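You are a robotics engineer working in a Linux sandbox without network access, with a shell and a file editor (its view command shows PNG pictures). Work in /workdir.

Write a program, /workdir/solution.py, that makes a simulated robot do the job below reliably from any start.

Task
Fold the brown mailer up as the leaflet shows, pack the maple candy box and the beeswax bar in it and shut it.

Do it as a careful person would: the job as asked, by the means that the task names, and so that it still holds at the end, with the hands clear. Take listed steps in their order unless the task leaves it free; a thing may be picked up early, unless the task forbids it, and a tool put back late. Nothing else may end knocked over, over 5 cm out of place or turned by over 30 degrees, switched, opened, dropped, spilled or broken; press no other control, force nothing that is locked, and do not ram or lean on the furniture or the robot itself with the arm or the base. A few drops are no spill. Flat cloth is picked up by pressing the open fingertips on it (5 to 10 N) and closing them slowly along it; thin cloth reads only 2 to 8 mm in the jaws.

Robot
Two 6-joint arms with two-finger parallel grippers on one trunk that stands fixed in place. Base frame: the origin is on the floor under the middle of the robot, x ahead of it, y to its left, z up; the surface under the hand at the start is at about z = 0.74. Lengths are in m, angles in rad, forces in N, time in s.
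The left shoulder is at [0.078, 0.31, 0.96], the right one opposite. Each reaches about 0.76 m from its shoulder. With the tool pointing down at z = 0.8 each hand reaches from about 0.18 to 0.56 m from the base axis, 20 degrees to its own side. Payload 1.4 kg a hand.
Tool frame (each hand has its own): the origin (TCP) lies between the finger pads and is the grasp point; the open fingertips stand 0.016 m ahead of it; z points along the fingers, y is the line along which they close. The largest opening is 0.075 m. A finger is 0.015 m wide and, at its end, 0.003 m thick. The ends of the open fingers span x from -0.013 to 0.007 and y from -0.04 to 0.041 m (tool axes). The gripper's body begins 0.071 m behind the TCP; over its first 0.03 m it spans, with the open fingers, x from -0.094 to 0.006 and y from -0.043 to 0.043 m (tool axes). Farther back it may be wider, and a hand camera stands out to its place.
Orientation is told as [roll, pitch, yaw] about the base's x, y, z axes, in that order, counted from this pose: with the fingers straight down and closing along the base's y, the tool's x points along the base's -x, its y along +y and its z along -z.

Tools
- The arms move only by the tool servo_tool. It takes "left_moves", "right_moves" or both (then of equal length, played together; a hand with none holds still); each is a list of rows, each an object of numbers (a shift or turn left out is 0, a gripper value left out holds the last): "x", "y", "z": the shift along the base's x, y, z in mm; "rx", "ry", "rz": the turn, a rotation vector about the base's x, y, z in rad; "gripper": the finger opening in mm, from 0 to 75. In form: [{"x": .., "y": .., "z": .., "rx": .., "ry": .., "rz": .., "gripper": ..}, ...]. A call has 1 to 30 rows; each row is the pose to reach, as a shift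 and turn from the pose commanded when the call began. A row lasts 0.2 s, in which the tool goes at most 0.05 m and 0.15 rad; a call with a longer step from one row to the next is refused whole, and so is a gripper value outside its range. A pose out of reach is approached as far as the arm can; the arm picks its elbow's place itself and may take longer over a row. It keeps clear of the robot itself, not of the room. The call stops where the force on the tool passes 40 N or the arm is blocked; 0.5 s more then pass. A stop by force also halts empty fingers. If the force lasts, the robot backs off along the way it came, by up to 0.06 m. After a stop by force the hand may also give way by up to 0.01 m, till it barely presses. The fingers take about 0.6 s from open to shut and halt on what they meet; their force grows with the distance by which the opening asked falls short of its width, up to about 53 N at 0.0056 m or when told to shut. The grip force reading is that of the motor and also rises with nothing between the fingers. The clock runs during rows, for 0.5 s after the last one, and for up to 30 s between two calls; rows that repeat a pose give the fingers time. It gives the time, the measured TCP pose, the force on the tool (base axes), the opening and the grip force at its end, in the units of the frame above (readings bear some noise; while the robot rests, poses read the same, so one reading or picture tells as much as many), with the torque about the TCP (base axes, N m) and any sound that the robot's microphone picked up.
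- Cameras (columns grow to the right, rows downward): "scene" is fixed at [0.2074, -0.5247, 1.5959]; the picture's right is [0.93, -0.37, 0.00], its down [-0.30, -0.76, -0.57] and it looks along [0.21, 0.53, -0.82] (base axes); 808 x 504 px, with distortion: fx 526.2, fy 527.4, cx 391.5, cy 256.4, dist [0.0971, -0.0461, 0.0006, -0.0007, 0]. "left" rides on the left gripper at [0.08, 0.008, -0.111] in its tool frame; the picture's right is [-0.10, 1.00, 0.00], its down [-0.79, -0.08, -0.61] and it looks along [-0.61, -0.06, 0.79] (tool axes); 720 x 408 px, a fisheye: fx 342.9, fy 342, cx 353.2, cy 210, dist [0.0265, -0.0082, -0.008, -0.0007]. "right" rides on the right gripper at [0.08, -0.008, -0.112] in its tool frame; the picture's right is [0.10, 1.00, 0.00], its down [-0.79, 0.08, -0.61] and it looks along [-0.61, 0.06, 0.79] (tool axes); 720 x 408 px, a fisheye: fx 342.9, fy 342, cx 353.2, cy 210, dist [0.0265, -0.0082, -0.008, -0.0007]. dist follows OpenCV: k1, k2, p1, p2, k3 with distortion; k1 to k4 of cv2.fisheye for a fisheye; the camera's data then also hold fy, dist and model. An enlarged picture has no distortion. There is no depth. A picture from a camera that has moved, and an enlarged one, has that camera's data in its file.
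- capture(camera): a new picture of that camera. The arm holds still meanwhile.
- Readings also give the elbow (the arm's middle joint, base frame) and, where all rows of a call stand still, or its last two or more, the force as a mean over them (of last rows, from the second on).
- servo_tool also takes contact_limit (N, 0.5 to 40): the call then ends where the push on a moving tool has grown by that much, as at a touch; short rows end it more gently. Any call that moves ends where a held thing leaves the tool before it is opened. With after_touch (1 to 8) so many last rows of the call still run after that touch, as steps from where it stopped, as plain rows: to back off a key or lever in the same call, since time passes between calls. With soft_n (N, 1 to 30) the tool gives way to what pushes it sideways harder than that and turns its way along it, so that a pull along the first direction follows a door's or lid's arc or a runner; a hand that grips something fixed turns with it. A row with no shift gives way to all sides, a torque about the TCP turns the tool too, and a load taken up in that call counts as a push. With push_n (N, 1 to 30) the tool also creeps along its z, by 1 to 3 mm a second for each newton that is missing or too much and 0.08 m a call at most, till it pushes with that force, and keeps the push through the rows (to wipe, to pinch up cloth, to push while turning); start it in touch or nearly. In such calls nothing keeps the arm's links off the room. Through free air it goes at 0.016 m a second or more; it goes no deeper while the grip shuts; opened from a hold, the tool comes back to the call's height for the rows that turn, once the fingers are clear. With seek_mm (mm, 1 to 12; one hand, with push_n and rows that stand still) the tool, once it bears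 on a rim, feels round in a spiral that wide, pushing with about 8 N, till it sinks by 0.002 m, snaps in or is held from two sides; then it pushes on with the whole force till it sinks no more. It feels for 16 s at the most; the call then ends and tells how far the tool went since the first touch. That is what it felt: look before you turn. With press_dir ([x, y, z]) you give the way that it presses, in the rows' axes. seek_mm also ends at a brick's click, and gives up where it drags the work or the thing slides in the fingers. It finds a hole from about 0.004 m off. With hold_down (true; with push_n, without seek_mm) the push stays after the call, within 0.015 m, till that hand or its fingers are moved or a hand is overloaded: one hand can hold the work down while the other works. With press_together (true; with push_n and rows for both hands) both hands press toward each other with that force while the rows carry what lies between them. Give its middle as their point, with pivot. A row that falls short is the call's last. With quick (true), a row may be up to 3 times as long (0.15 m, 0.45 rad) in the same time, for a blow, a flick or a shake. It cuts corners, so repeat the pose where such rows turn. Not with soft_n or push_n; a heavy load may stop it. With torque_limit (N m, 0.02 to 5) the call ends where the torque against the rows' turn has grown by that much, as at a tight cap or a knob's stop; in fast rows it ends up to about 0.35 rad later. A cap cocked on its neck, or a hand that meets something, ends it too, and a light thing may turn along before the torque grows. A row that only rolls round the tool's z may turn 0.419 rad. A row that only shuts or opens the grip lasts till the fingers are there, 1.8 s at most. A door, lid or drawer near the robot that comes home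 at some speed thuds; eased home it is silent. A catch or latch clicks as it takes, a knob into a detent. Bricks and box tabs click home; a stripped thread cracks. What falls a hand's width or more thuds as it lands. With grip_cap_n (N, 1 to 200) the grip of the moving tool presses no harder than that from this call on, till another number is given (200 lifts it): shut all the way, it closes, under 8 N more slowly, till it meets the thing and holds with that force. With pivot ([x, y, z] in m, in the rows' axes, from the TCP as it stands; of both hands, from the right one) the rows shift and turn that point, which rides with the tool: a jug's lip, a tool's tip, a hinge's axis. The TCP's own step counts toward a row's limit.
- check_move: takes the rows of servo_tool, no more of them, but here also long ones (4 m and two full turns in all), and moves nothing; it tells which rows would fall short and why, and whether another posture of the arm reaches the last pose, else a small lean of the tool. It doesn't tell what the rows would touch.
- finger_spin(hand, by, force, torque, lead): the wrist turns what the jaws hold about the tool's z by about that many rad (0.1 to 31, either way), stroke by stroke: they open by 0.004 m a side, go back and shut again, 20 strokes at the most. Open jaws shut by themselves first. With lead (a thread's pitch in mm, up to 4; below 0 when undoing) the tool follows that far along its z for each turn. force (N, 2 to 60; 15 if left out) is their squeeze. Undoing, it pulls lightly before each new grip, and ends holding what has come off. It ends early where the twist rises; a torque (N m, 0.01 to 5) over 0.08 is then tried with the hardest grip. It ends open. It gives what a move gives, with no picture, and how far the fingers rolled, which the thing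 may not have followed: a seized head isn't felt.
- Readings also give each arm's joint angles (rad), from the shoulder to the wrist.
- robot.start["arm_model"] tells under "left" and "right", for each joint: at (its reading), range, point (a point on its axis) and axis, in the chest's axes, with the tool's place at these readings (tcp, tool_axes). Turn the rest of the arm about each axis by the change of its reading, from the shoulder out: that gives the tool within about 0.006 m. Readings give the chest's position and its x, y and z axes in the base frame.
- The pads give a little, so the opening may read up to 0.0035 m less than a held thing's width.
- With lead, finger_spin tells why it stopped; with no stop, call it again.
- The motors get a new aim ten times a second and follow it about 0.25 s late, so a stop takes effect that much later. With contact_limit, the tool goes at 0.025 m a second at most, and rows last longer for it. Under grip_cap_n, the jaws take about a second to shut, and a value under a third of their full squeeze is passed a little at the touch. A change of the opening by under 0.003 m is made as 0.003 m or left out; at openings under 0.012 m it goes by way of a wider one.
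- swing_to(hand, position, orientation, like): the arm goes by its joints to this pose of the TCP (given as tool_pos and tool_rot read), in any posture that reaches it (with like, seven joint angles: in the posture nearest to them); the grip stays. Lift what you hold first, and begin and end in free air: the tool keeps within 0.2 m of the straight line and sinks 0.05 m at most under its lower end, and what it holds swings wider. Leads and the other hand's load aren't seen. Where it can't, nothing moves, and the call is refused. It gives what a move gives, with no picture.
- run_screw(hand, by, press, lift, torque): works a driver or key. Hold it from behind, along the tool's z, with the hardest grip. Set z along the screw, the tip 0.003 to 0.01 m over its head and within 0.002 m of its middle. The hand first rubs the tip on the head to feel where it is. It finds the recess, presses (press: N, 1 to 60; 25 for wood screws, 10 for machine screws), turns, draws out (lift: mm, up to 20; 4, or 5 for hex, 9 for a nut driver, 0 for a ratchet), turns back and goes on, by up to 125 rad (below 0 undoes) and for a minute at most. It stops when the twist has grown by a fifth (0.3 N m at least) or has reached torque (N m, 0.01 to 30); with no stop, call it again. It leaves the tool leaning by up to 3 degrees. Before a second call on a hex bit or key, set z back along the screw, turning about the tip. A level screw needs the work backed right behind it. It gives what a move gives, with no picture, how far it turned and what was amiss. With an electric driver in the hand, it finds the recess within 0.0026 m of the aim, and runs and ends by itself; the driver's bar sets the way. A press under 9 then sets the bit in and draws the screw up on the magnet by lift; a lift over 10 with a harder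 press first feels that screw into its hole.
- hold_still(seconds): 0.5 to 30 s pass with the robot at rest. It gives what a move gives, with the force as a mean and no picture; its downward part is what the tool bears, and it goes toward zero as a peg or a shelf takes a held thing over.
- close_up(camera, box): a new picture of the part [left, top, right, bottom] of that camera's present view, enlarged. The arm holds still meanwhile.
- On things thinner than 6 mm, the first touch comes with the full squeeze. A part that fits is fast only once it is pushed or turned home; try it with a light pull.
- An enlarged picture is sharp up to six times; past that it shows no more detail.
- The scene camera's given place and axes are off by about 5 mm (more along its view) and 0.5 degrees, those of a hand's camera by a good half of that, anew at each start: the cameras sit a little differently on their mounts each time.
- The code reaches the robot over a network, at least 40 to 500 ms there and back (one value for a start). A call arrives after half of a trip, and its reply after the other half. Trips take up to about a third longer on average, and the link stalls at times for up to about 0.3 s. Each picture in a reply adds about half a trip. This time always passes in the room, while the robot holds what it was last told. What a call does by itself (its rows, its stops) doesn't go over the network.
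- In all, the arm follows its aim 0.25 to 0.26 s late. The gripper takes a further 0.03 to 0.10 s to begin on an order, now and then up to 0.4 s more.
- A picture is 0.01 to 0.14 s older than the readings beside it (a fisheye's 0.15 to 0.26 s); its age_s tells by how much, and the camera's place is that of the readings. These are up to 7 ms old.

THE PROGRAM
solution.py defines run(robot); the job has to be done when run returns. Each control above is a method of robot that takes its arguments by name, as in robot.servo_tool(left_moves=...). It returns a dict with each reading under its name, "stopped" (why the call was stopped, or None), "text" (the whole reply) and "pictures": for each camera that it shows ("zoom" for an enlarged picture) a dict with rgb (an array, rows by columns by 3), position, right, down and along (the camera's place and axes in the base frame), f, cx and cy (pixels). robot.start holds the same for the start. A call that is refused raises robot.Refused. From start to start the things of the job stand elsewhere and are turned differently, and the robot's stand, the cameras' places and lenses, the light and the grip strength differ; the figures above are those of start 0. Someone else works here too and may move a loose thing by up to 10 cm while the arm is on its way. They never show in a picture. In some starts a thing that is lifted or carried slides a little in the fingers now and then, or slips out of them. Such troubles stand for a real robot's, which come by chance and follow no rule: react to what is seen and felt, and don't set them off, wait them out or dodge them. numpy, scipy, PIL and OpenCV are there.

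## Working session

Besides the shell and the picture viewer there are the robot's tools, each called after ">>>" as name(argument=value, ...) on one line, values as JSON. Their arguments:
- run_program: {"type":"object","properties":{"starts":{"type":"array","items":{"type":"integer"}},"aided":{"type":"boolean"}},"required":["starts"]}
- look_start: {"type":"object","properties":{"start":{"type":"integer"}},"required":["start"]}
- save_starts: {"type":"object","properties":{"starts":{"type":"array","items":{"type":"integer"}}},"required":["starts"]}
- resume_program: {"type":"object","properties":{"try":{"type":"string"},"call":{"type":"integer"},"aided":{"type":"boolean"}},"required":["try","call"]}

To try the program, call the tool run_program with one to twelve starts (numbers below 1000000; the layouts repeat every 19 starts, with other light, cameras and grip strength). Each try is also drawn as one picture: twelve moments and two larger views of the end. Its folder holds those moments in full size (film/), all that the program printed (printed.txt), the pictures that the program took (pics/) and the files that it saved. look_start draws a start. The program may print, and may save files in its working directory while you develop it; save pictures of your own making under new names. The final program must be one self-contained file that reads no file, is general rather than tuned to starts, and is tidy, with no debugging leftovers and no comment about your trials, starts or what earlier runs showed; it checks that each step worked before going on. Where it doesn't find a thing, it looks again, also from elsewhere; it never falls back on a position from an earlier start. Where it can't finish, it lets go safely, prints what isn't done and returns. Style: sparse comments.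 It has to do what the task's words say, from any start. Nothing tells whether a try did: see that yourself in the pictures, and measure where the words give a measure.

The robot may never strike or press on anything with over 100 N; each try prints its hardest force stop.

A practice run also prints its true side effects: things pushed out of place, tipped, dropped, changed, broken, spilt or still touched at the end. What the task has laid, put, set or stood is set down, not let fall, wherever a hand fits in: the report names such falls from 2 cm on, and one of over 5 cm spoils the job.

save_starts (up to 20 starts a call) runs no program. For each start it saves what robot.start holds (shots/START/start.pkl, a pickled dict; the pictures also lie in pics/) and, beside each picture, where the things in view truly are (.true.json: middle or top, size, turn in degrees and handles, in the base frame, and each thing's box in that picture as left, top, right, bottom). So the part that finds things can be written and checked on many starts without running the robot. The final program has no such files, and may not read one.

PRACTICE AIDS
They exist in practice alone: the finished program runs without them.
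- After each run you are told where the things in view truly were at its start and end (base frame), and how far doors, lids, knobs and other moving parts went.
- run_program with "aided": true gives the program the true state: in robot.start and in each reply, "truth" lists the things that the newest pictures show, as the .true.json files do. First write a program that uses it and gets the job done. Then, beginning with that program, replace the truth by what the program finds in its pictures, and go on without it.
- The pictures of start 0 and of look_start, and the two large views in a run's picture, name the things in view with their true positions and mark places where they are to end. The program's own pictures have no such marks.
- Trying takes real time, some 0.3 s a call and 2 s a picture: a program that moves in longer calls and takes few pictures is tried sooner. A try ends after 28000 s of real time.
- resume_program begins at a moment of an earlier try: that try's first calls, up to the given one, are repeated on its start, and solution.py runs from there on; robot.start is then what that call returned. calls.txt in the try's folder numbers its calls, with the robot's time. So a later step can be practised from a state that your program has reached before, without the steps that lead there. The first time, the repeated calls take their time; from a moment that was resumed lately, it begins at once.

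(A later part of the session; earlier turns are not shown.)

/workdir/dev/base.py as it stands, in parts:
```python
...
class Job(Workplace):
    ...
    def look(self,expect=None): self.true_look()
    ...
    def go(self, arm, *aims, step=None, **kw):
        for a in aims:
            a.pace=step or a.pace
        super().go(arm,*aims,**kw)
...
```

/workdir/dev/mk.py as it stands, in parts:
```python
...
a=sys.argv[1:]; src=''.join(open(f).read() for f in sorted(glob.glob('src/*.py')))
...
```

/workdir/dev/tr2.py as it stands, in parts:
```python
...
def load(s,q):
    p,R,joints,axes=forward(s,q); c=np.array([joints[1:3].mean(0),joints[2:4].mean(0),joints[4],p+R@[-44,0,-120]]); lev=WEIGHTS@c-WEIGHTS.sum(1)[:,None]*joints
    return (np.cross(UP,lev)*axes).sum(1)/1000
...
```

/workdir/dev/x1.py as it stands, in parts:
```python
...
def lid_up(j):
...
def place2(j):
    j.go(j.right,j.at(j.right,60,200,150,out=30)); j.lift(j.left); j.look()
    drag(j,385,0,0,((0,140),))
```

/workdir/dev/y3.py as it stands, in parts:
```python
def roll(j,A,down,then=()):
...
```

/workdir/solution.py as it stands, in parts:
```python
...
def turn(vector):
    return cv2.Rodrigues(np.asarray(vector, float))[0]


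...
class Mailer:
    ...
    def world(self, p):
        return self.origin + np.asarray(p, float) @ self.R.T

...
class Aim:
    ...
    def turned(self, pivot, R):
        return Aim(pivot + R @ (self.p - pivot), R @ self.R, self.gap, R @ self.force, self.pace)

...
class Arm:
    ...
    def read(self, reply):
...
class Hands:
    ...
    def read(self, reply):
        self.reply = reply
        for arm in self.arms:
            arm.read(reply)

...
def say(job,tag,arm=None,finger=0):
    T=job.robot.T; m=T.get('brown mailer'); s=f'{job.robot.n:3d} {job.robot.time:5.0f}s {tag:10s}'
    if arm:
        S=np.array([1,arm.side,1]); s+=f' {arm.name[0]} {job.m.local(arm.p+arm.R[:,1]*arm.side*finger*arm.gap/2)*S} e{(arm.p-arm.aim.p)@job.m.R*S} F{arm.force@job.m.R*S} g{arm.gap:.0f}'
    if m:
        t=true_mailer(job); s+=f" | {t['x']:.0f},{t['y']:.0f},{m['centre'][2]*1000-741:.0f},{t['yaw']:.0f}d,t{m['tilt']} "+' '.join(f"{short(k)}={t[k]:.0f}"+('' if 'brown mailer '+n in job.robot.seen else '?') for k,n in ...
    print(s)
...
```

```bash
cd /workdir && cat src/d_job.py dev/harness.py dev/base.py dev/x1.py
```

```text
# ---------------------------------------------------------------- working with both hands

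SURVEY = [(330, 200, 200, 0, 0, 45), (305, 140, 190, 10, -15, 0), (400, 250, 170, 0, 10, 100),
          (450, 150, 90, 25, 15, 80), (340, 300, 110, 0, -5, 75), (290, 150, 75, 30, -15, 50),
          (330, 90, 90, 55, -10, 10), (350, 100, 130, 35, -10, -25), (400, 80, 70, 45, 10, 60),
          (310, 130, 70, 30, 0, 110), (380, 200, 70, 5, 10, 70), (350, 170, 150, 15, 0, 90)]


class Workplace(Hands):
    """The hands, and what is known of the things on the table."""

    def at(self, arm, u, v, z, out=0, near=0, spin=0, yaw=0, roll=0, gap=0, finger=0, force=(0, 0, 0), pace=35,
           m=None, panel='base'):
        """An aim in the mailer's frame, or riding on one of its panels, with v counted toward the arm's own side.

        The hand leans out to that side and near to the robot; finger picks the pad that goes to the point."""
        (axes, origin), side = (m or self.m).frames()[panel], arm.side
        R = axes @ Ry(-roll) @ Rz(yaw * side) @ Rx(-out * side) @ Ry(-near) @ Rz(-spin * side) @ DOWN
        return Aim(origin + axes @ [u, v * side, z] - R[:, 1] * side * finger * gap / 2, R, gap,
                   axes @ (np.array(force) * [1, side, 1]), pace)

    def view(self, arm):
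        reply = self.robot.capture(camera=arm.name)
        return View(reply['pictures'][arm.name], arm.camera(arm.motors, arm.torque, arm.trim))

    def calibrate(self):
        """Finds both arms' trims from pictures of the flat blank."""
        shots = []
        for number, posture in enumerate(SURVEY):
            middle = Mailer({'x': 0, 'y': 0.4 * self.m['y'] + (0, 70, -70)[number % 3], 'yaw': 0})
            self.move({arm: [self.at(arm, *posture, gap=75, m=middle)] for arm in self.arms}, rest=2)
            for arm in self.arms:
                view = self.view(arm)
                if fit(self.m, [view], {}, (25, 5), (50, 40, 30, 30, 20, 14, 10, 6, 3, 3))[1] > 150:
                    shots.append((arm, arm.motors, arm.torque, self.m.local(view.p), self.m.R.T @ view.R))

        def unpack(x):
            trims = dict(zip(self.arms, USUAL_TRIM + x[3:].reshape(2, -1) * TRIM_SPREAD))
            return trims, self.m.changed({k: self.m[k] + d for k, d in zip(('x', 'y', 'yaw'), x[:3] * [6, 6, 0.4])})

        def misses(x):
            trims, m = unpack(x)
            rows = [x]
            for arm, motors, torque, p_seen, R_seen in shots:
                p, R = arm.camera(motors, torque, trims[arm])
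                rows += [(m.local(p + R[:, 2] * 150) - p_seen - R_seen[:, 2] * 150) / 0.7,
                         np.degrees(turn_of(m.R.T @ R @ R_seen.T)) / 0.12]
            return np.concatenate(rows)

        solution = least_squares(misses, np.zeros(3 + 2 * len(USUAL_TRIM)), loss='soft_l1', f_scale=2, ftol=1e-3)
        trims, self.m = unpack(solution.x)
        print('cal', len(shots), np.sqrt(np.mean(solution.fun ** 2)), self.m.origin, self.m['yaw'])  #D
        for arm in self.arms:
            arm.trim = trims[arm]
            arm.read(self.reply)
            arm.take_over(arm.sent)

# ---- dev harness
import pickle, time, base64, traceback
np.set_printoptions(precision=1, suppress=True, linewidth=220)
TN={'front':'front wall','back':'back wall','lid':'lid','tuck':'tuck flap'}
for _s,_n in ((1,'left'),(-1,'right')):
    for _k,_t in (('front ear','front ear'),('back ear','back ear'),('outer','outer wall'),('top','wall top'),('inner','inner wall'),('wing','lid wing')): TN[_k,_s]=_n+' '+_t
def short(k): return k if isinstance(k,str) else 'RL'[k[1]>0]+''.join(w[0] for w in k[0].split())
class Proxy:
    def __init__(s,robot,n0=0):
        s.r=robot; s.start=robot.start; s.Refused=robot.Refused; s.n=n0; s.T={}; s.seen={}; s.log=[]; s.note(robot.start); s.time=robot.start['time']
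    def note(s,r):
        if 'truth' in r: s.seen={t['name']:t for t in r['truth']}; s.T.update(s.seen)
    def __getattr__(s,name):
        def f(**kw):
            r=getattr(s.r,name)(**kw); s.n+=1; s.note(r); s.time=r.get('time',s.time)
            if name in ('servo_tool','hold_still','swing_to'):
                extra=[l for l in r['text'].split('\n') if not l.startswith(('time','left_','right_','chest','left joints','right joints','stops so'))]
                if extra: print('   !!',s.n,extra)
            s.log.append((s.n,name,{k:v for k,v in r.items() if k!='pictures'}))
            return r
        return f
def true_mailer(job):
    T=job.robot.T; m=T['brown mailer']; S=job.robot.seen
    M=Mailer(dict(x=m['centre'][0]*1000,y=m['centre'][1]*1000,yaw=m['yaw']+90) | {k:T['brown mailer '+n]['now'] for k,n in TN.items() if 'brown mailer '+n in T})
    seen=[k for k,n in TN.items() if 'brown mailer '+n in S]; un=list({PANELS[k][0] for k in seen}-set(seen)-{'base'})+([] if 'brown mailer' in S else ['x','y','yaw'])
    if un and seen:
        def res(z):
            F=M.changed(dict(zip(un,z))).frames(); r=[(z-[M[k] for k in un])*.02]
            for k in seen:
                R,t=F[k]; _,h,o,_=PANELS[k]; ax=R@[o[1],-o[0],0]; s=S['brown mailer '+TN[k]]
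                r+=[np.cross(np.array(s['pivot'])*1000-R@h-t,ax),np.cross(s['axis'],ax)*60]
            return np.concatenate(r)
        M=M.changed(dict(zip(un,least_squares(res,[M[k]+.01 for k in un],diff_step=None,method='lm').x)))
        for k in un:
            if k in TN and 'brown mailer '+TN[k] in T: T['brown mailer '+TN[k]]['now']=M[k]
    return M
def say(job,tag,arm=None,finger=0):
    T=job.robot.T; m=T.get('brown mailer'); s=f'{job.robot.n:3d} {job.robot.time:5.0f}s {tag:10s}'
    if arm:
        S=np.array([1,arm.side,1]); s+=f' {arm.name[0]} {job.m.local(arm.p+arm.R[:,1]*arm.side*finger*arm.gap/2)*S} e{(arm.p-arm.aim.p)@job.m.R*S} F{arm.force@job.m.R*S} g{arm.gap:.0f}'
    if m:
        t=true_mailer(job); s+=f" | {t['x']:.0f},{t['y']:.0f},{m['centre'][2]*1000-741:.0f},{t['yaw']:.0f}d,t{m['tilt']} "+' '.join(f"{short(k)}={t[k]:.0f}"+('' if 'brown mailer '+n in job.robot.seen else '?') for k,n in TN.items() if abs(t[k]-LASTSAID.get(k,0))>1.4 or ('MARK' in tag and abs(t[k])>1.5)); LASTSAID.update({k:t[k] for k in TN if abs(t[k]-LASTSAID.get(k,0))>1.4})
    print(s)
def zoom(job,half=190,z=50):
    if 'right' not in job.scene: job.scene['right']=np.cross(job.scene['down'],job.scene['along'])
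    c=job.scene; d=(job.m.origin+[0,0,z])/1000-c['position']; z=d@c['along']
    x=d@c['right']/z*c['f']+c['cx']; y=d@c['down']/z*c['f']+c['cy']; w=half/1000/z*c['f']
    return job.robot.close_up(camera='scene',box=[int(max(0,x-w)),int(max(0,y-w*.62)),int(min(808,x+w)),int(min(504,y+w*.62))])
MARKS={}; LASTSAID={}
def plain(o):
    if isinstance(o,(Aim,Mailer,Arm)): return ('@'+type(o).__name__,plain(o.__dict__))
    if isinstance(o,dict): return {k:plain(v) for k,v in o.items() if k not in ('rgb','robot','reply') and not (k in ('left','right') and isinstance(v,Arm))}
    if isinstance(o,list): return [plain(v) for v in o]
    return o
def unplain(o):
    if isinstance(o,tuple) and len(o)==2 and isinstance(o[0],str) and o[0][0]=='@':
        x=object.__new__(globals()[o[0][1:]]); x.__dict__.update(unplain(o[1])); return x
    if isinstance(o,dict): return {k:unplain(v) for k,v in o.items()}
    if isinstance(o,list): return [unplain(v) for v in o]
    return o
def mark(job,name):
    MARKS[name]=(job.robot.n,pickle.dumps((plain(job.__dict__),job.robot.T))); say(job,'MARK '+name)
def run(robot):
    t0=time.time()
    if RESUME:
        d,T=pickle.loads(base64.b64decode(RESUME[2])); job=object.__new__(Job); job.__dict__.update(unplain(d)); job.robot=Proxy(robot,RESUME[1]); job.robot.T={**T,**job.robot.T}; job.left,job.right=job.arms
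    else:
        job=Job(Proxy(robot)); job.scene={k:v for k,v in robot.start['pictures']['scene'].items() if k!='rgb'}
    try:
        names=[f.__name__ for f in STEPS]
        for f in STEPS[names.index(RESUME[0])+1 if RESUME else 0:names.index(LAST)+1 if LAST else None]:
            f(job); mark(job,f.__name__)
    except Exception:
        print(traceback.format_exc()[-700:]); say(job,'failed')
    pickle.dump((MARKS,job.robot.log),open('log.pkl','wb'))
    print('real',round(time.time()-t0)); print(' '*2500)
DRY=False


class Job(Workplace):
    def __init__(self, robot):
        super().__init__(robot)
        self.gauge=(0,0,0,0,0)
        v=View(robot.start['pictures']['scene']); self.m=fit(find_blank(v),[v],dict(x=30,y=30,yaw=10))[0]
    def look(self,expect=None): self.true_look()
    def true_look(self):
        t=true_mailer(self); x0,y0,dx,dy,da=self.gauge; p=Rz(da)@(t.origin-[x0,y0,0])+[x0+dx,y0+dy,0]
        self.m=t.changed(dict(x=p[0],y=p[1],yaw=t['yaw']+da))
    def where(self, arm, finger=0):
        return self.m.local(arm.p+arm.R[:,1]*arm.side*finger*arm.gap/2)*[1,arm.side,1]
    def press(self, arm, u, v, force=22, yaw=0, gap=70, out=40, high=50):
        aim=self.at(arm,u,v,6,out=out,spin=90,yaw=yaw,gap=gap)
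        self.go(arm,aim.shifted(UP*high),aim.shifted(UP*12,pace=20),aim.shifted(-UP*1,pace=4),aim.shifted(-UP*1,force=-UP*force))
    def go(self, arm, *aims, step=None, **kw):
        for a in aims:
            a.pace=step or a.pace
        super().go(arm,*aims,**kw)
    def move(self, paths, **kw):
        for arm,aims in paths.items():
            o=self.other(arm); oa=paths.get(o,[o.aim])
            r=min((arm.room(a),i) for i,a in enumerate(aims)); b=min((room_between(arm.balls(a),o.balls(oa[min(i,len(oa)-1)])),i) for i,a in enumerate(aims))
            if r[0]<30 or b[0]<20: print(f'   tight {arm.name} room {r[0]:.0f}@{r[1]} arms {b[0]:.0f}@{b[1]}',inverse(arm.side,aims[r[1]].p,aims[r[1]].R)[0].round(2).tolist())
            if r[0]<0: raise Trouble('no room')
        super().move(paths,**kw)
        for a in paths: self.robot.log.append((self.robot.n,'track',dict(side=a.side,force=a.aim.force,heading=a.heading,lag=a.torque/STIFFNESS,motors=a.motors,err=a.q-a.last_q,e=a.p-a.aim.p)))
    def lift(self, arm, by=40):
        self.go(arm,arm.aim.shifted(),arm.aim.shifted(UP*by))
def cal(j):
    t=true_mailer(j); j.calibrate(); j.gauge=(t['x'],t['y'],j.m['x']-t['x'],j.m['y']-t['y'],j.m['yaw']-t['yaw']); print('gauge',np.array(j.gauge))
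def drag(j,x,y,yaw,spots=((0,140),(35,140),(80,115),(180,112))):
  for _ in range(4):
    m=j.m.changed(dict(x=x,y=y,yaw=yaw)); N=10
    if norm(m.origin-j.m.origin)<14 and abs(yaw-j.m['yaw'])<5: break
    paths={}
    for a in j.arms:
        ms=[j.m.changed({k:j.m[k]+(m[k]-j.m[k])*t for k in ('x','y','yaw')}) for t in np.linspace(0,1,5)]
        opts=[[j.at(a,u,v,3,m=mm,out=out,spin=spin,yaw=-mm['yaw']*a.side) for mm in ms] for u,v in spots for out,spin in ((30,0),(30,45),(35,90))]
        P=max(opts,key=lambda P:min(45,a.room(P[0]),a.room(P[-1].shifted((P[-1].p-P[0].p)*.25))))
        d=P[-1].p-P[0].p; e=d/norm(d); slip=d*.25+e*4
        P=[p.shifted(slip*(t-.5),force=N*(.5*e-UP),pace=10) for p,t in zip(P,np.linspace(0,1,5))]
        paths[a]=[P[0].shifted(UP*60),P[0].shifted(UP*13,pace=25),P[0].shifted(pace=4),P[0].shifted(force=-N*UP)]+P[1:]+[P[-1].shifted(force=-N*UP),P[-1].shifted(),P[-1].shifted(UP*60)]
    j.move(paths); say(j,'dragged'); j.look(dict(x=x,y=y,yaw=yaw))
def place(j):
    drag(j,315,10,-17)
def edge_lift(j,arm,u,v,length,angle,N=7,t=10):
    kw=dict(out=t,gap=60,finger=1)
    j.go(arm,j.at(arm,u,v+14,25,**kw))
    j.go(arm,j.at(arm,u,v+10,0,force=(0,0,-1),**kw),j.at(arm,u,v-5,0,force=(0,0,-1),**kw),j.at(arm,u,v,0,force=(0,-N,-1),**kw),step=4); say(j,'touch',arm,1)
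    E=lambda a,N,T=.5: j.at(arm,u,v-length*(1-cos(a)),length*sin(a),force=(0,-N*cos(a*.75)-T*sin(a),T*cos(a)-N*sin(a*.75)),**kw)
    j.go(arm,*[E(angle*k/8,N) for k in range(1,9)],step=8,rest=5); say(j,'lift',arm,1)
    j.go(arm,E(angle*.5,N,0),E(angle*.5,0,0),j.at(arm,u,v+15,45,**kw)); say(j,'rel',arm,1)
def wing(j):
    R=j.right
    j.go(R,j.at(R,180,150,50,out=10,gap=60,finger=1))
    j.press(j.left,178,30,22,yaw=20); say(j,'hold',j.left)
    edge_lift(j,R,181,131,54,65)
    j.lift(j.left); j.look()
    j.press(j.left,-10,65,22,yaw=10); say(j,'hold',j.left); j.look()
def lid_up(j):
    R=j.right
    j.lift(j.left,15); j.press(j.left,-25,25,25,yaw=25,high=15,gap=56); say(j,'hold',j.left); j.look()
    kw=dict(gap=50,finger=1,near=-20)
    j.go(R,j.at(R,178,145,25,out=30,**kw),j.at(R,178,140,7,out=35,pace=10,**kw),j.at(R,178,110,12,out=38,pace=10,**kw)); say(j,'in',R,1)
    def W(w,gap=0,l=None,d=16,F=0,a=None,k=1,rest=0):
        l=np.interp(w,[0,70,100,165],[0,40,50,50]) if l is None else l; a=np.interp(w,[0,30,70,100,130],[52,45,30,20,15]) if a is None else a
        m=j.m.changed({'back':w,'lid':l-w,('wing',-1):a})
        T=k*np.radians(290*min(w/2,w-rest)+260*max(0,min(w-l-rest*.65,max(17,(w-l)/2))))/63
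        f=(-T*sin(w),0,T*cos(w)) if w<90 else (-(T+F*cos(w))/sin(w),0,-F) if T+F*cos(w)>0 else (0,0,T/cos(w))
        x=j.at(R,178,77+d,1.4,out=90,near=-20,gap=gap,m=m,panel=('wing',-1)); x.force=j.m.R@f
        return x
    j.go(R,W(0,20,d=30),W(0,12),W(0),rest=3); say(j,'pinch',R)
    w0=0
    for w in (40,70,100,120):
        j.go(R,*[W(x) for x in range(w0+10,w+1,10)],step=12); say(j,f'w {w}',R); w0=w
    j.go(R,W(120,F=10)); say(j,'down',R)
    j.go(j.left,j.left.aim.shifted(),j.left.aim.shifted(UP*10),j.at(j.left,-30,200,60,out=40,spin=90,yaw=10)); say(j,'free',R)
    j.go(R,W(130,F=12),W(140,F=14),W(148,F=14),step=8,rest=2); say(j,'w 148',R)
    real=lambda:180-np.degrees(np.arcsin(.5+(R.p-W(150).p)[2]/63))
    for F in (17,20,23,26,26):
        if real()>147: break
        j.go(R,W(152,F=F,k=F/14),rest=2); say(j,f'F {F} {real():.0f}',R)
    j.wait(8); say(j,f'held {real():.0f}',R); zoom(j)
    j.go(R,*[W(x,F=6,rest=88) for x in (140,130,120)],W(108,l=42,k=0),step=12); say(j,'up',R)
    j.go(R,W(108,50,l=42,k=0),W(100,50,l=38,d=90,k=0)); say(j,'rel',R); zoom(j); j.look({'back':88,'lid':-58,('wing',-1):20})
def place2(j):
    j.go(j.right,j.at(j.right,60,200,150,out=30)); j.lift(j.left); j.look()
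    drag(j,385,0,0,((0,140),))
```

```bash
cd /workdir && cat dev/y2.py dev/y3.py dev/y4.py dev/mk.py dev/p.sh dev/mont.py
```

```text
def front(j):
    R,L=j.right,j.left; j.look(); w0,l0=j.m['back'],j.m['lid']
    def W(b,gap=0,d=30,**kw):
        m=j.m.changed({'back':w0+5+min(b*.5,10),'lid':l0-b*.4,('wing',-1):35})
        return j.at(R,178,77+d,1.4,out=90,near=-20,gap=gap,m=m,panel=('wing',-1),**kw).turned(j.m.world([-54,0,1.4]),turn(-j.m.R[:,1]*np.radians(b)))
    O=lambda d: j.at(R,178,77+d,1.4,out=55,near=-20,gap=60,panel=('wing',-1))
    j.go(R,O(90))
    j.press(L,-78,30,15,out=48,gap=20,yaw=22); say(j,'hold',L); j.look()
    j.go(R,O(30),W(0),rest=3); say(j,'pinch',R)
    j.go(R,*[W(b,pace=15) for b in range(10,56,5)],rest=15); say(j,'up',R)
    j.go(R,*[W(b,pace=15) for b in (45,35,25)]); say(j,'half',R)
    j.go(L,L.aim.shifted(),L.aim.shifted(j.m.R@[0,50,60])); say(j,'off',L)
    j.go(R,*[W(b,pace=15) for b in (15,5,0)],O(30),O(90)); say(j,'down',R)
def front2(j):
    R,L=j.right,j.left; j.look({'front':33}); w0=j.m['front']; assert w0>10
    kw=dict(near=0,out=35,spin=90,gap=0); v=45
    def E(a,r=50,F=0,k=1,rest=w0,**o):
        T=F or k*np.radians(290*min(a/2,max(0,a-rest)))/r; N=.15*T
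        return j.at(R,-54-r*cos(a)-4*sin(a),v,1.4+r*sin(a)-2*cos(a),force=(N*cos(a)+T*sin(a),0,T*cos(a)-N*sin(a)),pace=8,m=j.m.changed({'front':a}),roll=np.interp(a,[30,90,140],[3,15,0]),**kw|o)
    j.go(R,j.at(R,-125,v+40,110,**kw))
    j.press(L,20,60,26,out=35,gap=10,yaw=10,high=80); say(j,'hold',L); j.look()
    j.go(R,j.at(R,-125,v,50,**kw),j.at(R,-117,v,14,roll=0,**kw)); say(j,'low',R)
    for a0,a1 in ((20,60),(70,100),(110,130)):
        j.go(R,*[E(a) for a in range(a0,a1+1,10)]); say(j,f'w {a1}',R)
    for F,a in ((9,140),(12,144),(15,147),(18,150),(21,150),(24,150)):
        j.go(R,E(a,F=F),rest=2); say(j,f'F {F}',R); j.look()
        if j.m['front']>147: break
    j.wait(8); say(j,'held',R)
    j.go(R,*[E(a,rest=88) for a in range(140,60,-10)],E(70,100,k=0)); say(j,'rel',R)
    j.go(R,j.at(R,-20,170,120,out=30,spin=70)); j.robot.capture(camera='right')

def ears(j,A):
    H=j.other(A); s=A.side
    j.go(A,A.aim.shifted(),A.aim.shifted(UP*max(0,100-j.where(A)[2])),j.at(A,0,170,110,out=30,spin=90)); j.look()
    j.press(H,0,150,24,out=35,gap=70,high=90); say(j,'hold',H); j.look()
    for wall,d in (('back',1),('front',-1)):
        ear=wall+' ear',s; e0=j.m[ear]
        def E(e,r=38,rest=e0,k=1,pace=9):
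            T=k*np.radians(50*max(0,min(max(13,e/2),e-rest)))/r; m=j.m.changed({ear:e}); Rm,t=m.frames()[ear]
            kw=dict(out=56,yaw=np.interp(e,[0,40,145],[-10,5,36])) if d>0 else dict(out=45,spin=np.interp(e,[50,120],[108,65]))
            off=np.interp(e,[0,90,145],[8,5,7]) if d>0 else 5
            return j.at(A,*j.m.local(Rm@[d*(54+(27 if d>0 else 16)),s*(85+r),1.4-off]+t)*[1,s,1],force=(-d*T*cos(e),-T*sin(e),0),pace=pace,m=j.m.changed({ear:max(e,e0)}),**kw)
        a=E(e0-18,k=0,pace=20); out=E(e0-12,65,k=0,pace=20)
        j.go(A,out.shifted(UP*70),out,a); say(j,'by '+wall,A)
        for a0,a1 in ((5,45),(55,95),(105,145)):
            j.go(A,*[E(e) for e in range(a0,a1+1,10)]); say(j,f'e {a1}',A)
        j.wait(6); say(j,'held',A); j.robot.capture(camera=A.name)
        b=E(70,k=0)
        j.go(A,*[E(e,rest=88) for e in range(135,60,-10)],b.shifted(j.m.R@[0,40*s,30])); say(j,'rel',A); j.look({ear:88})
def place3(j):
    j.lift(j.left,110); j.move({a:[j.at(a,0,170,110,out=20,spin=45)] for a in j.arms}); j.look(); drag(j,380,0,0,((0,150),))
def earsR(j): ears(j,j.right)
def earsL(j): ears(j,j.left)
STEPS=[cal,place,wing,lid_up,place2,front,front2,place3,earsR,earsL]
def roll(j,A,down,then=()):
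    H=j.other(A); s=A.side; u=-12
    j.go(A,j.at(A,u,240,10,out=52,yaw=20),j.at(A,u,198,9,out=52,yaw=15,pace=15)); say(j,'under',A)
    def S(o,f,gap=None,out=None,zo=None,r=38,near=20,pace=10,N=0,force=(0,0,0)):
        t=np.interp(f,[0,24,102,180],[0,12,88,88]); m=j.m.changed({('outer',s):o,('top',s):t,('inner',s):f-t}); F=m.frames()
        P=lambda name,v:j.m.local(F[name,s][0]@[u,s*v,0]+F[name,s][1])*[1,s,1]
        p=P('inner',158.2+r)
        if zo is not None:
            d=P('outer',88.3+zo)-p; gap,out=norm(d),np.degrees(np.arctan2(-d[2],d[1]))
        return j.at(A,*p,out=out,near=near,gap=gap,finger=-1,m=m,pace=pace,force=np.array(force)+N*np.array([0,-sin(o+f),cos(o+f)]))
    j.move({A:[S(15,10,0,55,near=10)],H:down[:1]}); j.go(H,*down[1:],rest=2); say(j,'set',H); j.look({'back':92})
    j.go(A,*[S(o,11,g,50,N=1.2,near=15) for o,g in ((30,10),(45,40),(60,72),(75,72),(90,72))]); say(j,'up',A,-1)
    if then: j.go(H,*then,rest=2); say(j,'then',H); j.look()
    j.go(A,*[S(90,f,72,45,N=2.8) for f in (25,40,55,70)]); say(j,'70',A,-1)
    j.go(A,S(90,85,72,40,N=2.8,force=(0,-.5,0)),S(90,102,64,35,N=2.8,force=(0,-1,0))); say(j,'102',A,-1)
    j.go(A,S(90,118,zo=26,force=(0,-1,-2.5),pace=5),S(90,135,zo=22,force=(0,-1,-2.5),pace=5),rest=2); say(j,'135',A,-1)
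    j.go(A,S(90,158,zo=22,force=(0,-1,-2),pace=4),rest=2); say(j,'158',A,-1)
    j.go(A,S(90,178,zo=24,pace=4),rest=4); say(j,'178',A,-1); j.robot.capture(camera=A.name)
    j.go(A,A.aim.shifted(gap=3),rest=4); say(j,'squeezed',A,-1)
    j.go(A,A.aim.shifted(gap=25),rest=4); say(j,'eased',A,-1); j.robot.capture(camera=A.name)
def grab(j):
    A,H=j.left,j.right; j.lift(H,110); j.look(); w0=j.m['back']; ear='back ear',H.side
    def G(w,gap=0,back=0,force=(0,0,0),e=88):
        x=j.at(H,54+30,85+27,1.4,out=90,near=-52,gap=gap,m=j.m.changed({'back':w,ear:e}),panel=ear,pace=12); x.p-=x.R[:,2]*back; x.force=j.m.R@force
        return x
    e=j.m[ear]
    j.go(H,G(w0,45,60,e=e),G(w0,40,e=e),G(w0,e=e),rest=3); say(j,'pinch',H)
    j.go(H,G(80,force=(0,0,-2),e=e),G(93,force=(0,0,-5),e=e),G(93,force=(0,0,-15),e=e),rest=3); say(j,'righted',H); j.look({'back':92})
    P=lambda u,z=40,F=0:j.at(A,u,55,z,out=30,spin=90,near=5,force=(F,0,0),pace=15)
    j.go(A,A.aim.shifted(UP*50),P(-85,100),P(-85),P(-58,F=2),rest=3); say(j,'front',A); j.wait(6)
    j.go(A,P(-85),P(-85,100),j.at(A,-12,230,70,out=50,yaw=20)); say(j,'off',A)
def rollL(j):
    A,H=j.left,j.right; a=H.aim
    j.go(H,a.turned(j.m.world([0,88*H.side,0]),turn(j.m.R[:,0]*np.radians(5)*A.side))); say(j,'lifted',H)
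    b=a.turned(j.m.world([54,0,1.4]),turn(j.m.R[:,1]*np.radians(14))); b.force=a.force
    roll(j,A,[b,b],[a])
STEPS+=[grab,rollL]
def y1(j):
    A,H=j.left,j.right; j.look()
    for cap in (6,12,25):
        j.go(A,j.at(A,-12,85,38,near=20,gap=24,pace=5),j.at(A,-12,85,38,near=20,gap=0),rest=4,grip_cap_n=cap); say(j,f'cap {cap}',A)
        j.go(A,j.at(A,-12,85,22,near=20,gap=0,pace=3,force=(0,0,-cap*1.2)),rest=2); say(j,'wiped',A)
    j.go(A,j.at(A,-12,85,30,near=20,gap=26),j.at(A,15,85,35,near=30,gap=26),j.at(A,15,85,35,near=30,gap=0),rest=4,grip_cap_n=8); say(j,'light',A)
    j.go(H,H.aim.shifted(),H.aim.shifted(gap=30),H.aim.shifted(UP*70,gap=30)); say(j,'let go',H)
    P=lambda z,F=0,v=-82:j.at(H,-36,v,z,out=62,yaw=20,force=(0,0,-F),pace=10)
    j.go(H,P(95,v=0),P(85),P(70)); say(j,'over',H); j.robot.capture(camera=H.name)
    for F in (6,12,20,28):
        j.go(H,P(68,F),rest=2); say(j,f'F {F}',H)
    j.go(H,P(68),P(85)); j.go(A,A.aim.shifted(gap=30),rest=4); say(j,'eased',A,-1); j.robot.capture(camera=A.name)
STEPS+=[y1]
# usage: mk.py expfile [last-step|-] [run mark]
import sys,glob,pickle,base64,os
a=sys.argv[1:]; src=''.join(open(f).read() for f in sorted(glob.glob('src/*.py')))
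res=None
if len(a)>2:
    d=glob.glob(f'runs/{a[2]}*')[0]; M,_=pickle.load(open(glob.glob(d+'/**/log.pkl',recursive=True)[0],'rb')); n,s=M[a[3]]; res=(a[3],n,base64.b64encode(s).decode()); print('resume',os.path.basename(d),n)
src+=open('dev/harness.py').read()+''.join(open(f).read() for f in a[0].split(','))+f"\nRESUME={res!r}\nLAST={(a[1] if len(a)>1 and a[1]!='-' else None)!r}\n"
compile(src,'solution.py','exec'); open('solution.py','w').write(src)
#!/bin/bash
d=runs/$(ls runs | tail -${1:-1} | head -1); echo $d; date +%T; grep -v '^ *$' $d/printed.txt
import sys,glob,os
from PIL import Image, ImageDraw
# usage: mont.py ncols width run pattern...
nc=int(sys.argv[1]); w=int(sys.argv[2]); runs=sorted(glob.glob('runs/*'))
a=sys.argv[3]; d=runs[int(a)] if a.startswith('-') else [r for r in runs if os.path.basename(r).startswith(a)][0] if a!='.' else '.'
fs=[]
n0=int(os.environ.get('N',0))
for p in sys.argv[4:]: fs+=sorted(f for f in glob.glob(f'{d}/pics/{p}.png')+(glob.glob(f'{d}/{p}.png')+glob.glob(f'{d}/{p}.jpg') if p!='*' else []) if '/000_' not in f or p.startswith('000'))
fs=fs[-n0:]
ims=[Image.open(f).convert('RGB') for f in fs]
ims=[i.resize((w,i.height*w//i.width),Image.LANCZOS) for i in ims]
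h=max(i.height for i in ims)
W=Image.new('RGB',(w*min(nc,len(ims)),h*((len(ims)+nc-1)//nc)))
for k,i in enumerate(ims):
    ImageDraw.Draw(i).text((2,2),os.path.basename(fs[k])[:-4],fill=(255,255,0),stroke_width=1,stroke_fill=(0,0,0)); W.paste(i,((k%nc)*w,(k//nc)*h))
W.save('dev/a.png'); print(d,W.size)
```

```bash
cd /workdir && cat src/c_vision.py dev/dry.py; ls start0/pics shots/0; ls runs | tail -5
```

```text
# ---------------------------------------------------------------- seeing

class View:
    """A picture and its camera."""

    def __init__(self, picture, pose=None):
        self.lens = picture
        self.p, self.R = pose or (np.array(picture['position']) * 1000, Rotation.from_matrix(
            np.c_[picture['right'], picture['down'], picture['along']]).as_matrix())
        self.rgb = cv2.GaussianBlur(picture['rgb'].astype(np.float32), (0, 0), 0.7)
        red, _, blue = np.moveaxis(self.rgb, 2, 0)
        self.warmth = (red - blue) / (red + blue + 10)
        card = (self.warmth > 0.12) & (self.warmth < 0.4)
        self.blueness = blue - red * (np.median(blue[card] / red[card]) if card.any() else 0.6)

    def pixels(self, points, pose=None):
        p, R = pose or (self.p, self.R)
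        x, y, z = np.moveaxis((points - p) @ R, -1, 0)
        k = self.lens.get('dist', [0] * 4)
        if self.lens.get('model') == 'fisheye':
            r = np.hypot(x, y) + 1e-9
            angle = np.minimum(np.arctan2(r, z), 1.45)
            gain = angle * np.polyval([*k[::-1], 1], angle ** 2) / r
            x, y = x * gain, y * gain
        else:
            x, y = x / z, y / z
            r2 = np.minimum(x * x + y * y, 1.2)
            gain = 1 + k[0] * r2 + k[1] * r2 ** 2 + 2 * k[2] * y + 2 * k[3] * x
            x, y = x * gain + k[3] * r2, y * gain + k[2] * r2
        f = self.lens['f']
        return np.stack([x * f + self.lens['cx'], y * self.lens.get('fy', f) + self.lens['cy']], -1)


def sample(image, pixels):
    return map_coordinates(image, [pixels[..., 1], pixels[..., 0]], order=1)


def rim(step=3):
    """Points round each panel in flat coordinates: the panel's number, the point, and the way out of the panel."""
    rows = []
    for number, (_, _, _, outline) in enumerate(PANELS.values()):
        for a, b in zip(outline, np.roll(outline, -1, 0)):
            count, along = max(1, round(norm(b - a) / step)), (b - a) / norm(b - a)
            rows += [(number, *(a + (b - a) * (i + 0.5) / count), CARD / 2, -along[1], along[0], 0) for i in range(count)]
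    rows = np.array(rows)
    return rows[:, 0].astype(int), rows[:, 1:4], rows[:, 4:]


RIM_PANEL, RIM, RIM_OUT = rim()


def placed(mailer, panel, points):
    R, t = map(np.array, zip(*mailer.frames().values()))
    return np.einsum('nij,...nj->...ni', R[panel], points) + t[panel]


def match_edges(mailer, view, reach):
    """Where the mailer's outline meets the blue table top near where it is expected."""
    half = UP * CARD / 2
    middle, along, out, over, under = view.pixels(placed(mailer, RIM_PANEL, np.array(
        [RIM, RIM + np.cross(RIM_OUT, UP), RIM + RIM_OUT, RIM + half, RIM - half])))
    normal = (along - middle)[:, ::-1] * [1, -1]
    normal *= (np.sign(((out - middle) * normal).sum(1)) / (norm(normal) + 1e-9))[:, None]
    upper = (((over - under) * normal).sum(1) > 0)[:, None]
    edge = np.where(upper, over, under)
    cover = np.zeros(view.warmth.shape, np.uint8)
    for number in range(len(PANELS)):
        for face in (over, under):
            cv2.fillPoly(cover, [np.round(face[RIM_PANEL == number]).astype(np.int32)], 1)
    free = np.flatnonzero(sample(cover, edge + normal * 3) + sample(cover, edge + normal * 7) == 0)
    steps = np.arange(-reach - 3, reach + 3.1, 0.5)
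    line = edge[free, None] + steps[:, None] * normal[free, None]
    warmth, blueness = sample(view.warmth, line), sample(view.blueness, line)
    level = (blueness[:, :-13] + blueness[:, 13:]) / 2
    before, after = level - blueness[:, 6:-7], level - blueness[:, 7:-6]
    crossing = (warmth[:, :-13] > 0.08) & (warmth[:, 13:] < -0.1) & (before > 0) & (after <= 0)
    offsets = np.where(crossing, steps[6:-7] + 0.5 * before / (np.abs(before - after) + 1e-9), 1e3)
    offset = offsets[np.arange(len(free)), np.abs(offsets).argmin(1)]
    found, offset = free[offset < 1e3], offset[offset < 1e3]
    return (RIM_PANEL[found], (RIM + np.where(upper, half, -half))[found],
            edge[found] + normal[found] * offset[:, None], normal[found])


def fit(mailer, views, spread, slack=(0.7, 0.12), reaches=(20, 12, 7, 4, 3)):
    """Moves the values named in spread, and each camera within its slack, till the outline fits the pictures.

    Returns the mailer and the number of outline points that fit; the views are corrected in place."""
    poses = [(view.p, view.R) for view in views]
    scale = np.r_[list(spread.values()), np.tile(np.repeat(slack, 3), len(views))]

    def unpack(x):
        x = x * scale
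        changed = mailer.changed({key: mailer[key] + dx for key, dx in zip(spread, x)})
        return changed, [(p + dx[:3], turn(np.radians(dx[3:])) @ R)
                         for (p, R), dx in zip(poses, x[len(spread):].reshape(-1, 6))]

    def misses(x):
        changed, cameras = unpack(x)
        return np.concatenate([((view.pixels(placed(changed, panel, points), camera) - pixels) * normal).sum(1)
                               for view, camera, (panel, points, pixels, normal) in zip(views, cameras, matches)])

    x, fitted = np.zeros(len(scale)), mailer
    for reach in reaches:
        matches = [match_edges(fitted, view, reach) for view in views]
        r = misses(x)
        J = np.array([misses(x + e * 1e-3) - r for e in np.eye(len(x))]).T / 1e-3
        step = np.zeros(len(x))
        for _ in range(8):
            weight = 1 / np.hypot(1, (r + J @ step) * 8 / reach) / (reach / 3) ** 2
            step = -np.linalg.solve(J.T * weight @ J + np.eye(len(x)), J.T @ (weight * r) + x)
        x = x + step
        fitted, cameras = unpack(x)
        for view, camera in zip(views, cameras):
            view.p, view.R = camera
    return fitted, int((np.abs(misses(x)) < 0.8).sum())


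CELL = 4
GRID = np.stack([*np.meshgrid(np.arange(-100, 1000, CELL), np.arange(-700, 700, CELL), indexing='ij')], -1)
GRID = np.concatenate([GRID, np.full((*GRID.shape[:2], 1), TABLE)], -1)


def find_blank(view):
    """The flat blank's place, by sliding its shape over the table."""
    warmth = sample(view.warmth, view.pixels(GRID))
    card, blue = ((warmth > 0.08) & (warmth < 0.45)).astype(np.float32), (warmth < -0.1).astype(np.float32)
    results = []
    for yaw in range(-60, 61, 4):
        shape = np.zeros((161, 161), np.float32)
        for _, _, _, outline in PANELS.values():
            cv2.fillPoly(shape, [np.round((outline @ Rz(yaw)[:2, :2].T)[:, ::-1] / CELL + 80).astype(np.int32)], 1)
        margin = cv2.dilate(shape, np.ones((11, 11))) - shape
        score = cv2.filter2D(card - 3 * blue, -1, shape) + cv2.filter2D(2 * (blue - card), -1, margin)
        results.append((score.max(), *GRID[np.unravel_index(score.argmax(), score.shape)][:2], yaw))
    return Mailer(dict(zip(('x', 'y', 'yaw'), max(results)[1:])))
# dry run of solution.py (dev build): kinematic room, arm-arm room and card room
import sys
exec(open('/workdir/solution.py').read())
_p=open('/workdir/dev/plan.py').read().replace("exec(open('/workdir/src/a_core.py').read())",''); _g=dict(globals()); exec(_p,_g)
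ACC={}; IMS=[]; DRAW=sys.argv[1:]
_at=Workplace.at
def at(self,*a,**k):
    x=_at(self,*a,**k); x.m=k.get('m'); return x
Workplace.at=at
def move(self,paths,**kw):
    for i in range(max(map(len,paths.values()))):
        goals={a:p[min(i,len(p)-1)] for a,p in paths.items()}
        n=int(max(a.aim.steps_to(g,25,.2) for a,g in goals.items()))+1
        for t in np.arange(1,n+1)/n:
            cur={a:a.aim.toward(goals[a],t) if a in goals else a.aim for a in self.arms}
            for a,g in goals.items():
                c=cur[a]; q,mg=inverse(a.side,c.p,c.R); B=_g['dense'](a.side,q,c.gap,0,20); m=getattr(g,'m',None) or self.m; self.shown=m
                d={'room':a.room(c)-30,'sing':(min(q[4],np.pi-q[4])-.35)*100,'arms':room_between(a.balls(c),self.other(a).balls(cur[self.other(a)]))-25,'table':(B[:,2]-B[:,3]).min()-740}
                d|={short(k):v for k,v in _g['card_clear'](m,B[:-34]).items()}|{'body/'+short(k):v-5 for k,v in _g['card_clear'](m,a.balls(c)[40:]).items()}
                for k,v in d.items():
                    k=a.name[0]+':'+k
                    if v<ACC.get(k,(1e9,))[0]: ACC[k]=(v,i)
        for a,g in goals.items(): a.aim=g; a.p,a.R,a.gap=g.p,g.R,g.gap
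Job.move=move; Job.wait=lambda s,t:None
def look(self,expect={}): self.m=self.m.changed(expect)
Job.look=look
def say(j,tag,arm=None,finger=0):
    bad=[f'{k} {v:.0f}@{i}' for k,(v,i) in sorted(ACC.items(),key=lambda kv:kv[1]) if v<1]
    if bad: print(f'{tag:10s}',', '.join(bad[:6]),inverse(arm.side,arm.aim.p,arm.aim.R)[0].round(2).tolist() if arm and any('room' in b or 'sing' in b for b in bad) else '')
    ACC.clear()
    if tag in DRAW: IMS.extend(_g['view'](getattr(j,'shown',j.m),[a.balls(a.aim) for a in j.arms],az,el,(400,330),.7) for az,el in ((180,10),(270,5),(180,89)))
zoom=lambda *a,**k:None
class Stub:
    n=0; time=0; T={}
    def __getattr__(s,k): return lambda **kw:{}
d,T=pickle.loads(base64.b64decode(RESUME[2])); job=object.__new__(Job); job.__dict__.update(unplain(d)); job.robot=Stub(); job.robot.T=job.robot.seen=T; job.left,job.right=job.arms
job.true_look(); DRY=True
names=[f.__name__ for f in STEPS]
for f in STEPS[names.index(RESUME[0])+1:names.index(LAST)+1 if LAST else None]:
    print('--',f.__name__); f(job); say(job,'end')
if IMS: _g['sheet'](IMS)
shots/0:
pics
start.pkl

start0/pics:
000_left.json
000_left.png
000_right.json
000_right.png
000_scene.json
000_scene.png
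055_start4
056_start4
057_start4
058_start4
059_start4
```

View /workdir/start0/pics/000_scene.png

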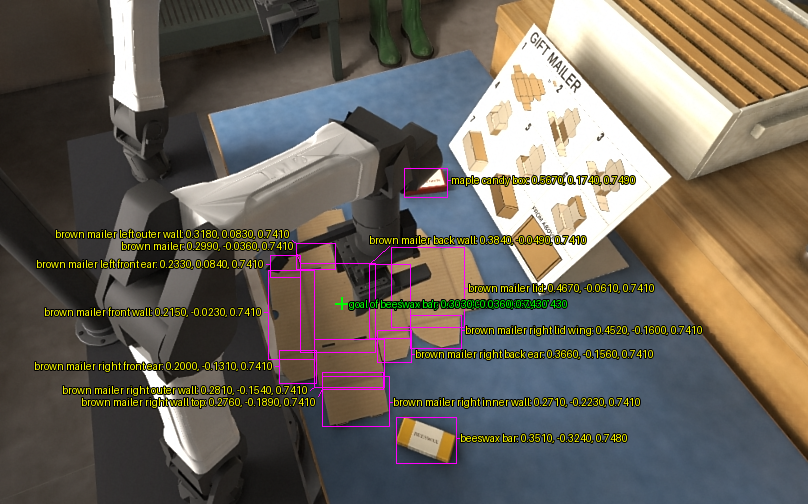

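```bash
cd /workdir && dev/p.sh; N=4 python3 dev/mont.py 2 700 -1 '*'
```

```text
runs/059_start4
11:56:00
136   338s lifted     r [25.9 93.3 29.1] e[-8.9  1.3 -0.6] F[ 0.3 -0.4 15.6] g2 | 384,4,7,-8d,t4 front=85 back=92 lid=-25 Lfe=85? Lbe=80? Rfe=85 Rbe=72 Ro=4 Rw=9
137   340s under      l [ -9.9 208.9   3.4] e[ 2.1 10.9 -5.6] F[-0.8  6.9 -1.1] g0 | 385,3,7,-9d,t5 
139   342s set        r [43.8 92.1 34.9] e[1.5 2.7 1.1] F[-1.9  2.  17.4] g2 | 391,1,4,-6d,t4 back=83 lid=-31? Lo=12 Lt=8 Li=8 Rbe=76 Ro=1
140   346s up         l [-13.6  79.9 110.7] e[-1.4 -2.1  1.7] F[ 2.3  1.2 -1. ] g72 | 389,0,1,-5d,t0 back=79 lid=-25? Lfe=89 Lbe=89 Lo=90 Lt=7 Li=6
141   347s then       r [24.8 91.5 29. ] e[ 0.5  2.4 -0.9] F[ 2.3 -1.3 12.4] g2 | 387,-1,1,-3d,t0 back=93 Lt=6 Rbe=78
142   349s 70         l [-20.8  45.6  79.8] e[-9.2 -1.9 -3.1] F[-1.2  1.3  3.4] g72 | 387,-2,0,-4d,t0 Lt=61 Li=13
143   351s 102        l [-16.2  38.1  64.5] e[-4.  -6.6  5.1] F[-2.6  2.1  5.3] g64 | 387,-2,0,-4d,t0 lid=-30? Lt=54 Li=43
144   353s 135        l [-16.1  53.2  35.7] e[-4.1 -1.  -2.6] F[-0.3  1.4  1.7] g38 | 387,-2,0,-4d,t0 Lt=61 Li=80
145   355s 158        l [-16.1  64.6  27.6] e[-4.1 -1.6 -2.3] F[-0.9  1.1  1.8] g24 | 387,-2,0,-4d,t0 Lt=64 Li=96
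   !! 146 ['stopped in row 6 (left hand): the held thing left the tool; the commanded pose is now the measured one']
147   358s 178        l [-16.2  82.7  23.4] e[-4.1  3.2 -2.9] F[-0.7 -2.8  0.9] g9 | 386,1,1,-4d,t0 Lt=68 Li=112
149   359s squeezed   l [-16.2  83.   23.3] e[-4.   3.5 -3. ] F[-1.4 -3.1  1.7] g9 | 386,2,1,-4d,t0 
150   361s eased      l [-15.7  68.7  25.5] e[-3.4 -2.8 -1.9] F[-0.5 -0.2  0.7] g25 | 386,2,1,-5d,t0 Lt=59 Li=100 Rbe=76
151   361s MARK rollL | 386,2,1,-5d,t0 front=85 back=91 lid=-30? Lfe=89 Lbe=89 Lo=89 Lt=59 Li=100 Rfe=85 Rbe=76 Rw=9
real 68
runs/059_start4 (1400, 396)
```

View /workdir/dev/a.png

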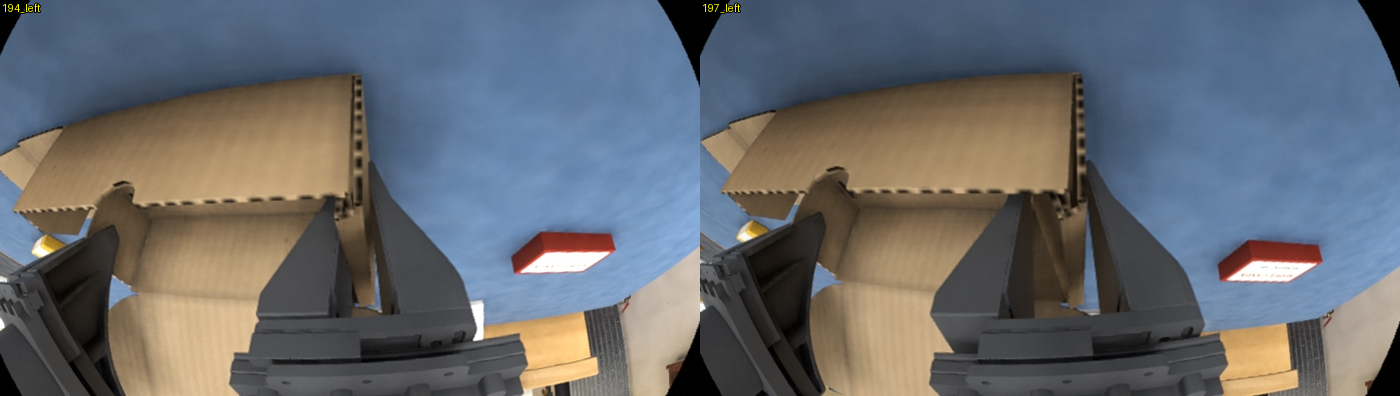

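```bash
cd /workdir && python3 - <<'E'
import json,glob
f=glob.glob('shots/4/pics/*scene*.true.json')[0]
for t in json.load(open(f)) if isinstance(json.load(open(f)),list) else json.load(open(f))['things']:
    if 'left' in t['name'] or 'right' not in t['name']: print({k:v for k,v in t.items() if k not in('box',)})
E
ls runs/059_start4 runs/059_start4/film
```

```text
{'name': 'brown mailer', 'centre': [0.419, 0.02, 0.741], 'size': [0.176, 0.108, 0.003], 'yaw': -72.0, 'tilt': 0, 'foot_top_z': [0.74, 0.743]}
{'name': 'maple candy box', 'centre': [0.542, 0.26, 0.749], 'size': [0.092, 0.054, 0.018], 'yaw': -105.0, 'tilt': 0, 'foot_top_z': [0.74, 0.758]}
{'name': 'brown mailer inside', 'top': [0.423, 0.021, 0.743], 'size': [0.132, 0.081], 'yaw': -72.0}
{'name': 'beeswax bar', 'centre': [0.485, -0.336, 0.748], 'size': [0.086, 0.04, 0.017], 'yaw': 107.0, 'tilt': 0, 'foot_top_z': [0.74, 0.757]}
{'name': 'brown mailer front wall', 'centre': [0.338, -0.006, 0.741], 'moves': 'turns', 'axis': [-0.3, 0.95, 0.0], 'pivot': [0.367, 0.003, 0.741], 'now': 0.0, 'shut_open': [90.0, 0.0]}
{'name': 'brown mailer left front ear', 'centre': [0.306, 0.098, 0.741], 'handles': [[0.304, 0.116, 0.741]], 'moves': 'turns', 'axis': [0.95, 0.3, 0.0], 'pivot': [0.311, 0.075, 0.741], 'now': -0.0, 'shut_open': [90.0, 0.0]}
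{'name': 'brown mailer back wall', 'centre': [0.5, 0.046, 0.741], 'moves': 'turns', 'axis': [0.3, -0.95, 0.0], 'pivot': [0.47, 0.036, 0.741], 'now': -0.0, 'shut_open': [90.0, 0.0]}
{'name': 'brown mailer left outer wall', 'centre': [0.382, 0.134, 0.741], 'moves': 'turns', 'axis': [0.95, 0.3, 0.0], 'pivot': [0.392, 0.104, 0.741], 'now': -0.0, 'shut_open': [90.0, 0.0]}
{'name': 'brown mailer left inner wall', 'centre': [0.361, 0.2, 0.741], 'handles': [[0.354, 0.222, 0.741]], 'moves': 'turns', 'axis': [0.95, 0.3, 0.0], 'pivot': [0.371, 0.17, 0.741], 'now': 0.0, 'shut_open': [90.0, 0.0]}
{'name': 'brown mailer left wall top', 'centre': [0.372, 0.167, 0.741], 'moves': 'turns', 'axis': [0.95, 0.3, 0.0], 'pivot': [0.373, 0.164, 0.741], 'now': 0.0, 'shut_open': [90.0, 0.0]}
runs/059_start4:
calls.txt
film
film.png
log.pkl
pics
printed.txt
solution.py

runs/059_start4/film:
00_332s.png
01_332s.png
02_332s.png
03_351s.png
04_351s.png
05_351s.png
06_351s.png
07_351s.png
08_351s.png
09_361s.png
10_361s.png
11_361s.png
```

```bash
cd /workdir && python3 - <<'E'
import re
s=open('runs/049_start4/solution.py').read()
old=s[s.index('def lid_up(j):'):s.index('def place2(j):')]
x=open('dev/x1.py').read()
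x=x[:x.index('def lid_up(j):')]+old+x[x.index('def place2(j):'):]
open('dev/x1.py','w').write(x); print(old)
y=open('dev/y3.py').read()
y=y.replace("""    if then: j.go(H,*then,rest=2); say(j,'then',H); j.look()
""","""    if then:
        d=14
        for _ in range(8):
            j.look()
            if j.m['back']>86.5: break
            d-=max(1,(88-j.m['back'])*.4); j.go(H,then(d),rest=2); say(j,f'then {d:.1f}',H)
""").replace("""    b=a.turned(j.m.world([54,0,1.4]),turn(j.m.R[:,1]*np.radians(14))); b.force=a.force
    roll(j,A,[b,b],[a])""","""    m=j.m
    def B(d):
        b=a.turned(m.world([54,0,1.4]),turn(m.R[:,1]*np.radians(d))); b.force=a.force; return b
    roll(j,A,[B(14),B(14)],B)""")
open('dev/y3.py','w').write(y)
E
python3 dev/mk.py dev/base.py,dev/x1.py,dev/y2.py,dev/y3.py - 057 grab
```

```text
def lid_up(j):
    R=j.right
    j.lift(j.left,15); j.press(j.left,-25,25,25,yaw=25,high=15,gap=56); say(j,'hold',j.left); j.look()
    kw=dict(gap=50,finger=1,near=-20)
    j.go(R,j.at(R,178,145,25,out=30,**kw),j.at(R,178,140,7,out=35,pace=10,**kw),j.at(R,178,110,12,out=38,pace=10,**kw)); say(j,'in',R,1)
    def W(w,gap=0,l=None,d=30,F=0,a=None,k=1,rest=0):
        l=np.interp(w,[0,70,100,165],[0,70,90,90]) if l is None else l; a=np.interp(w,[0,30,70,100,130],[52,45,15,-8,-15]) if a is None else a
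        m=j.m.changed({'back':w,'lid':l-w,('wing',-1):a}); Rm,t=m.frames()['wing',-1]; p=j.m.local(Rm@[178,-77-d,1.4]+t)
        T=k*np.radians(290*min(w/2,w-rest)+260*max(0,min(w-l-rest*.4,max(17,(w-l)/2))))/63
        f=(-T*sin(w),0,T*cos(w)) if w<90 else (-(T+F*cos(w))/sin(w),0,-F) if T+F*cos(w)>0 else (0,0,T/cos(w))
        return j.at(R,p[0],-p[1],p[2],out=90-a,near=-20,roll=l,gap=gap,force=f)
    j.go(R,W(0,14),W(0),rest=3); say(j,'pinch',R); j.robot.capture(camera='right')
    w0=0
    for w in (40,70,100,120):
        j.go(R,*[W(x) for x in range(w0+10,w+1,10)],step=12); say(j,f'w {w}',R); w0=w
    j.go(R,W(120,F=10)); say(j,'down',R)
    j.go(j.left,j.left.aim.shifted(),j.at(j.left,-30,200,60,out=40,spin=90,yaw=10)); say(j,'free',R)
    j.go(R,W(130,F=12),W(140,F=14),W(148,F=14),step=8,rest=2); say(j,'w 148',R)
    real=lambda:180-np.degrees(np.arcsin((j.where(R)[2]-62)/63))
    for F in (17,20,23,26,26):
        if real()>147: break
        j.go(R,W(152,F=F,k=F/14),rest=2); say(j,f'F {F} {real():.0f}',R)
    j.go(R,W(150,F=14)); j.wait(8); say(j,f'held {real():.0f}',R)
    j.go(R,*[W(x,F=6,rest=85) for x in (140,130,120)],W(110,l=80,k=0),W(95,l=65,k=0),step=12); say(j,'up',R)
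    j.go(R,W(95,40,l=65,k=0),W(95,40,l=65,d=90,k=0)); say(j,'rel',R); zoom(j)

resume 057_start4 135
```

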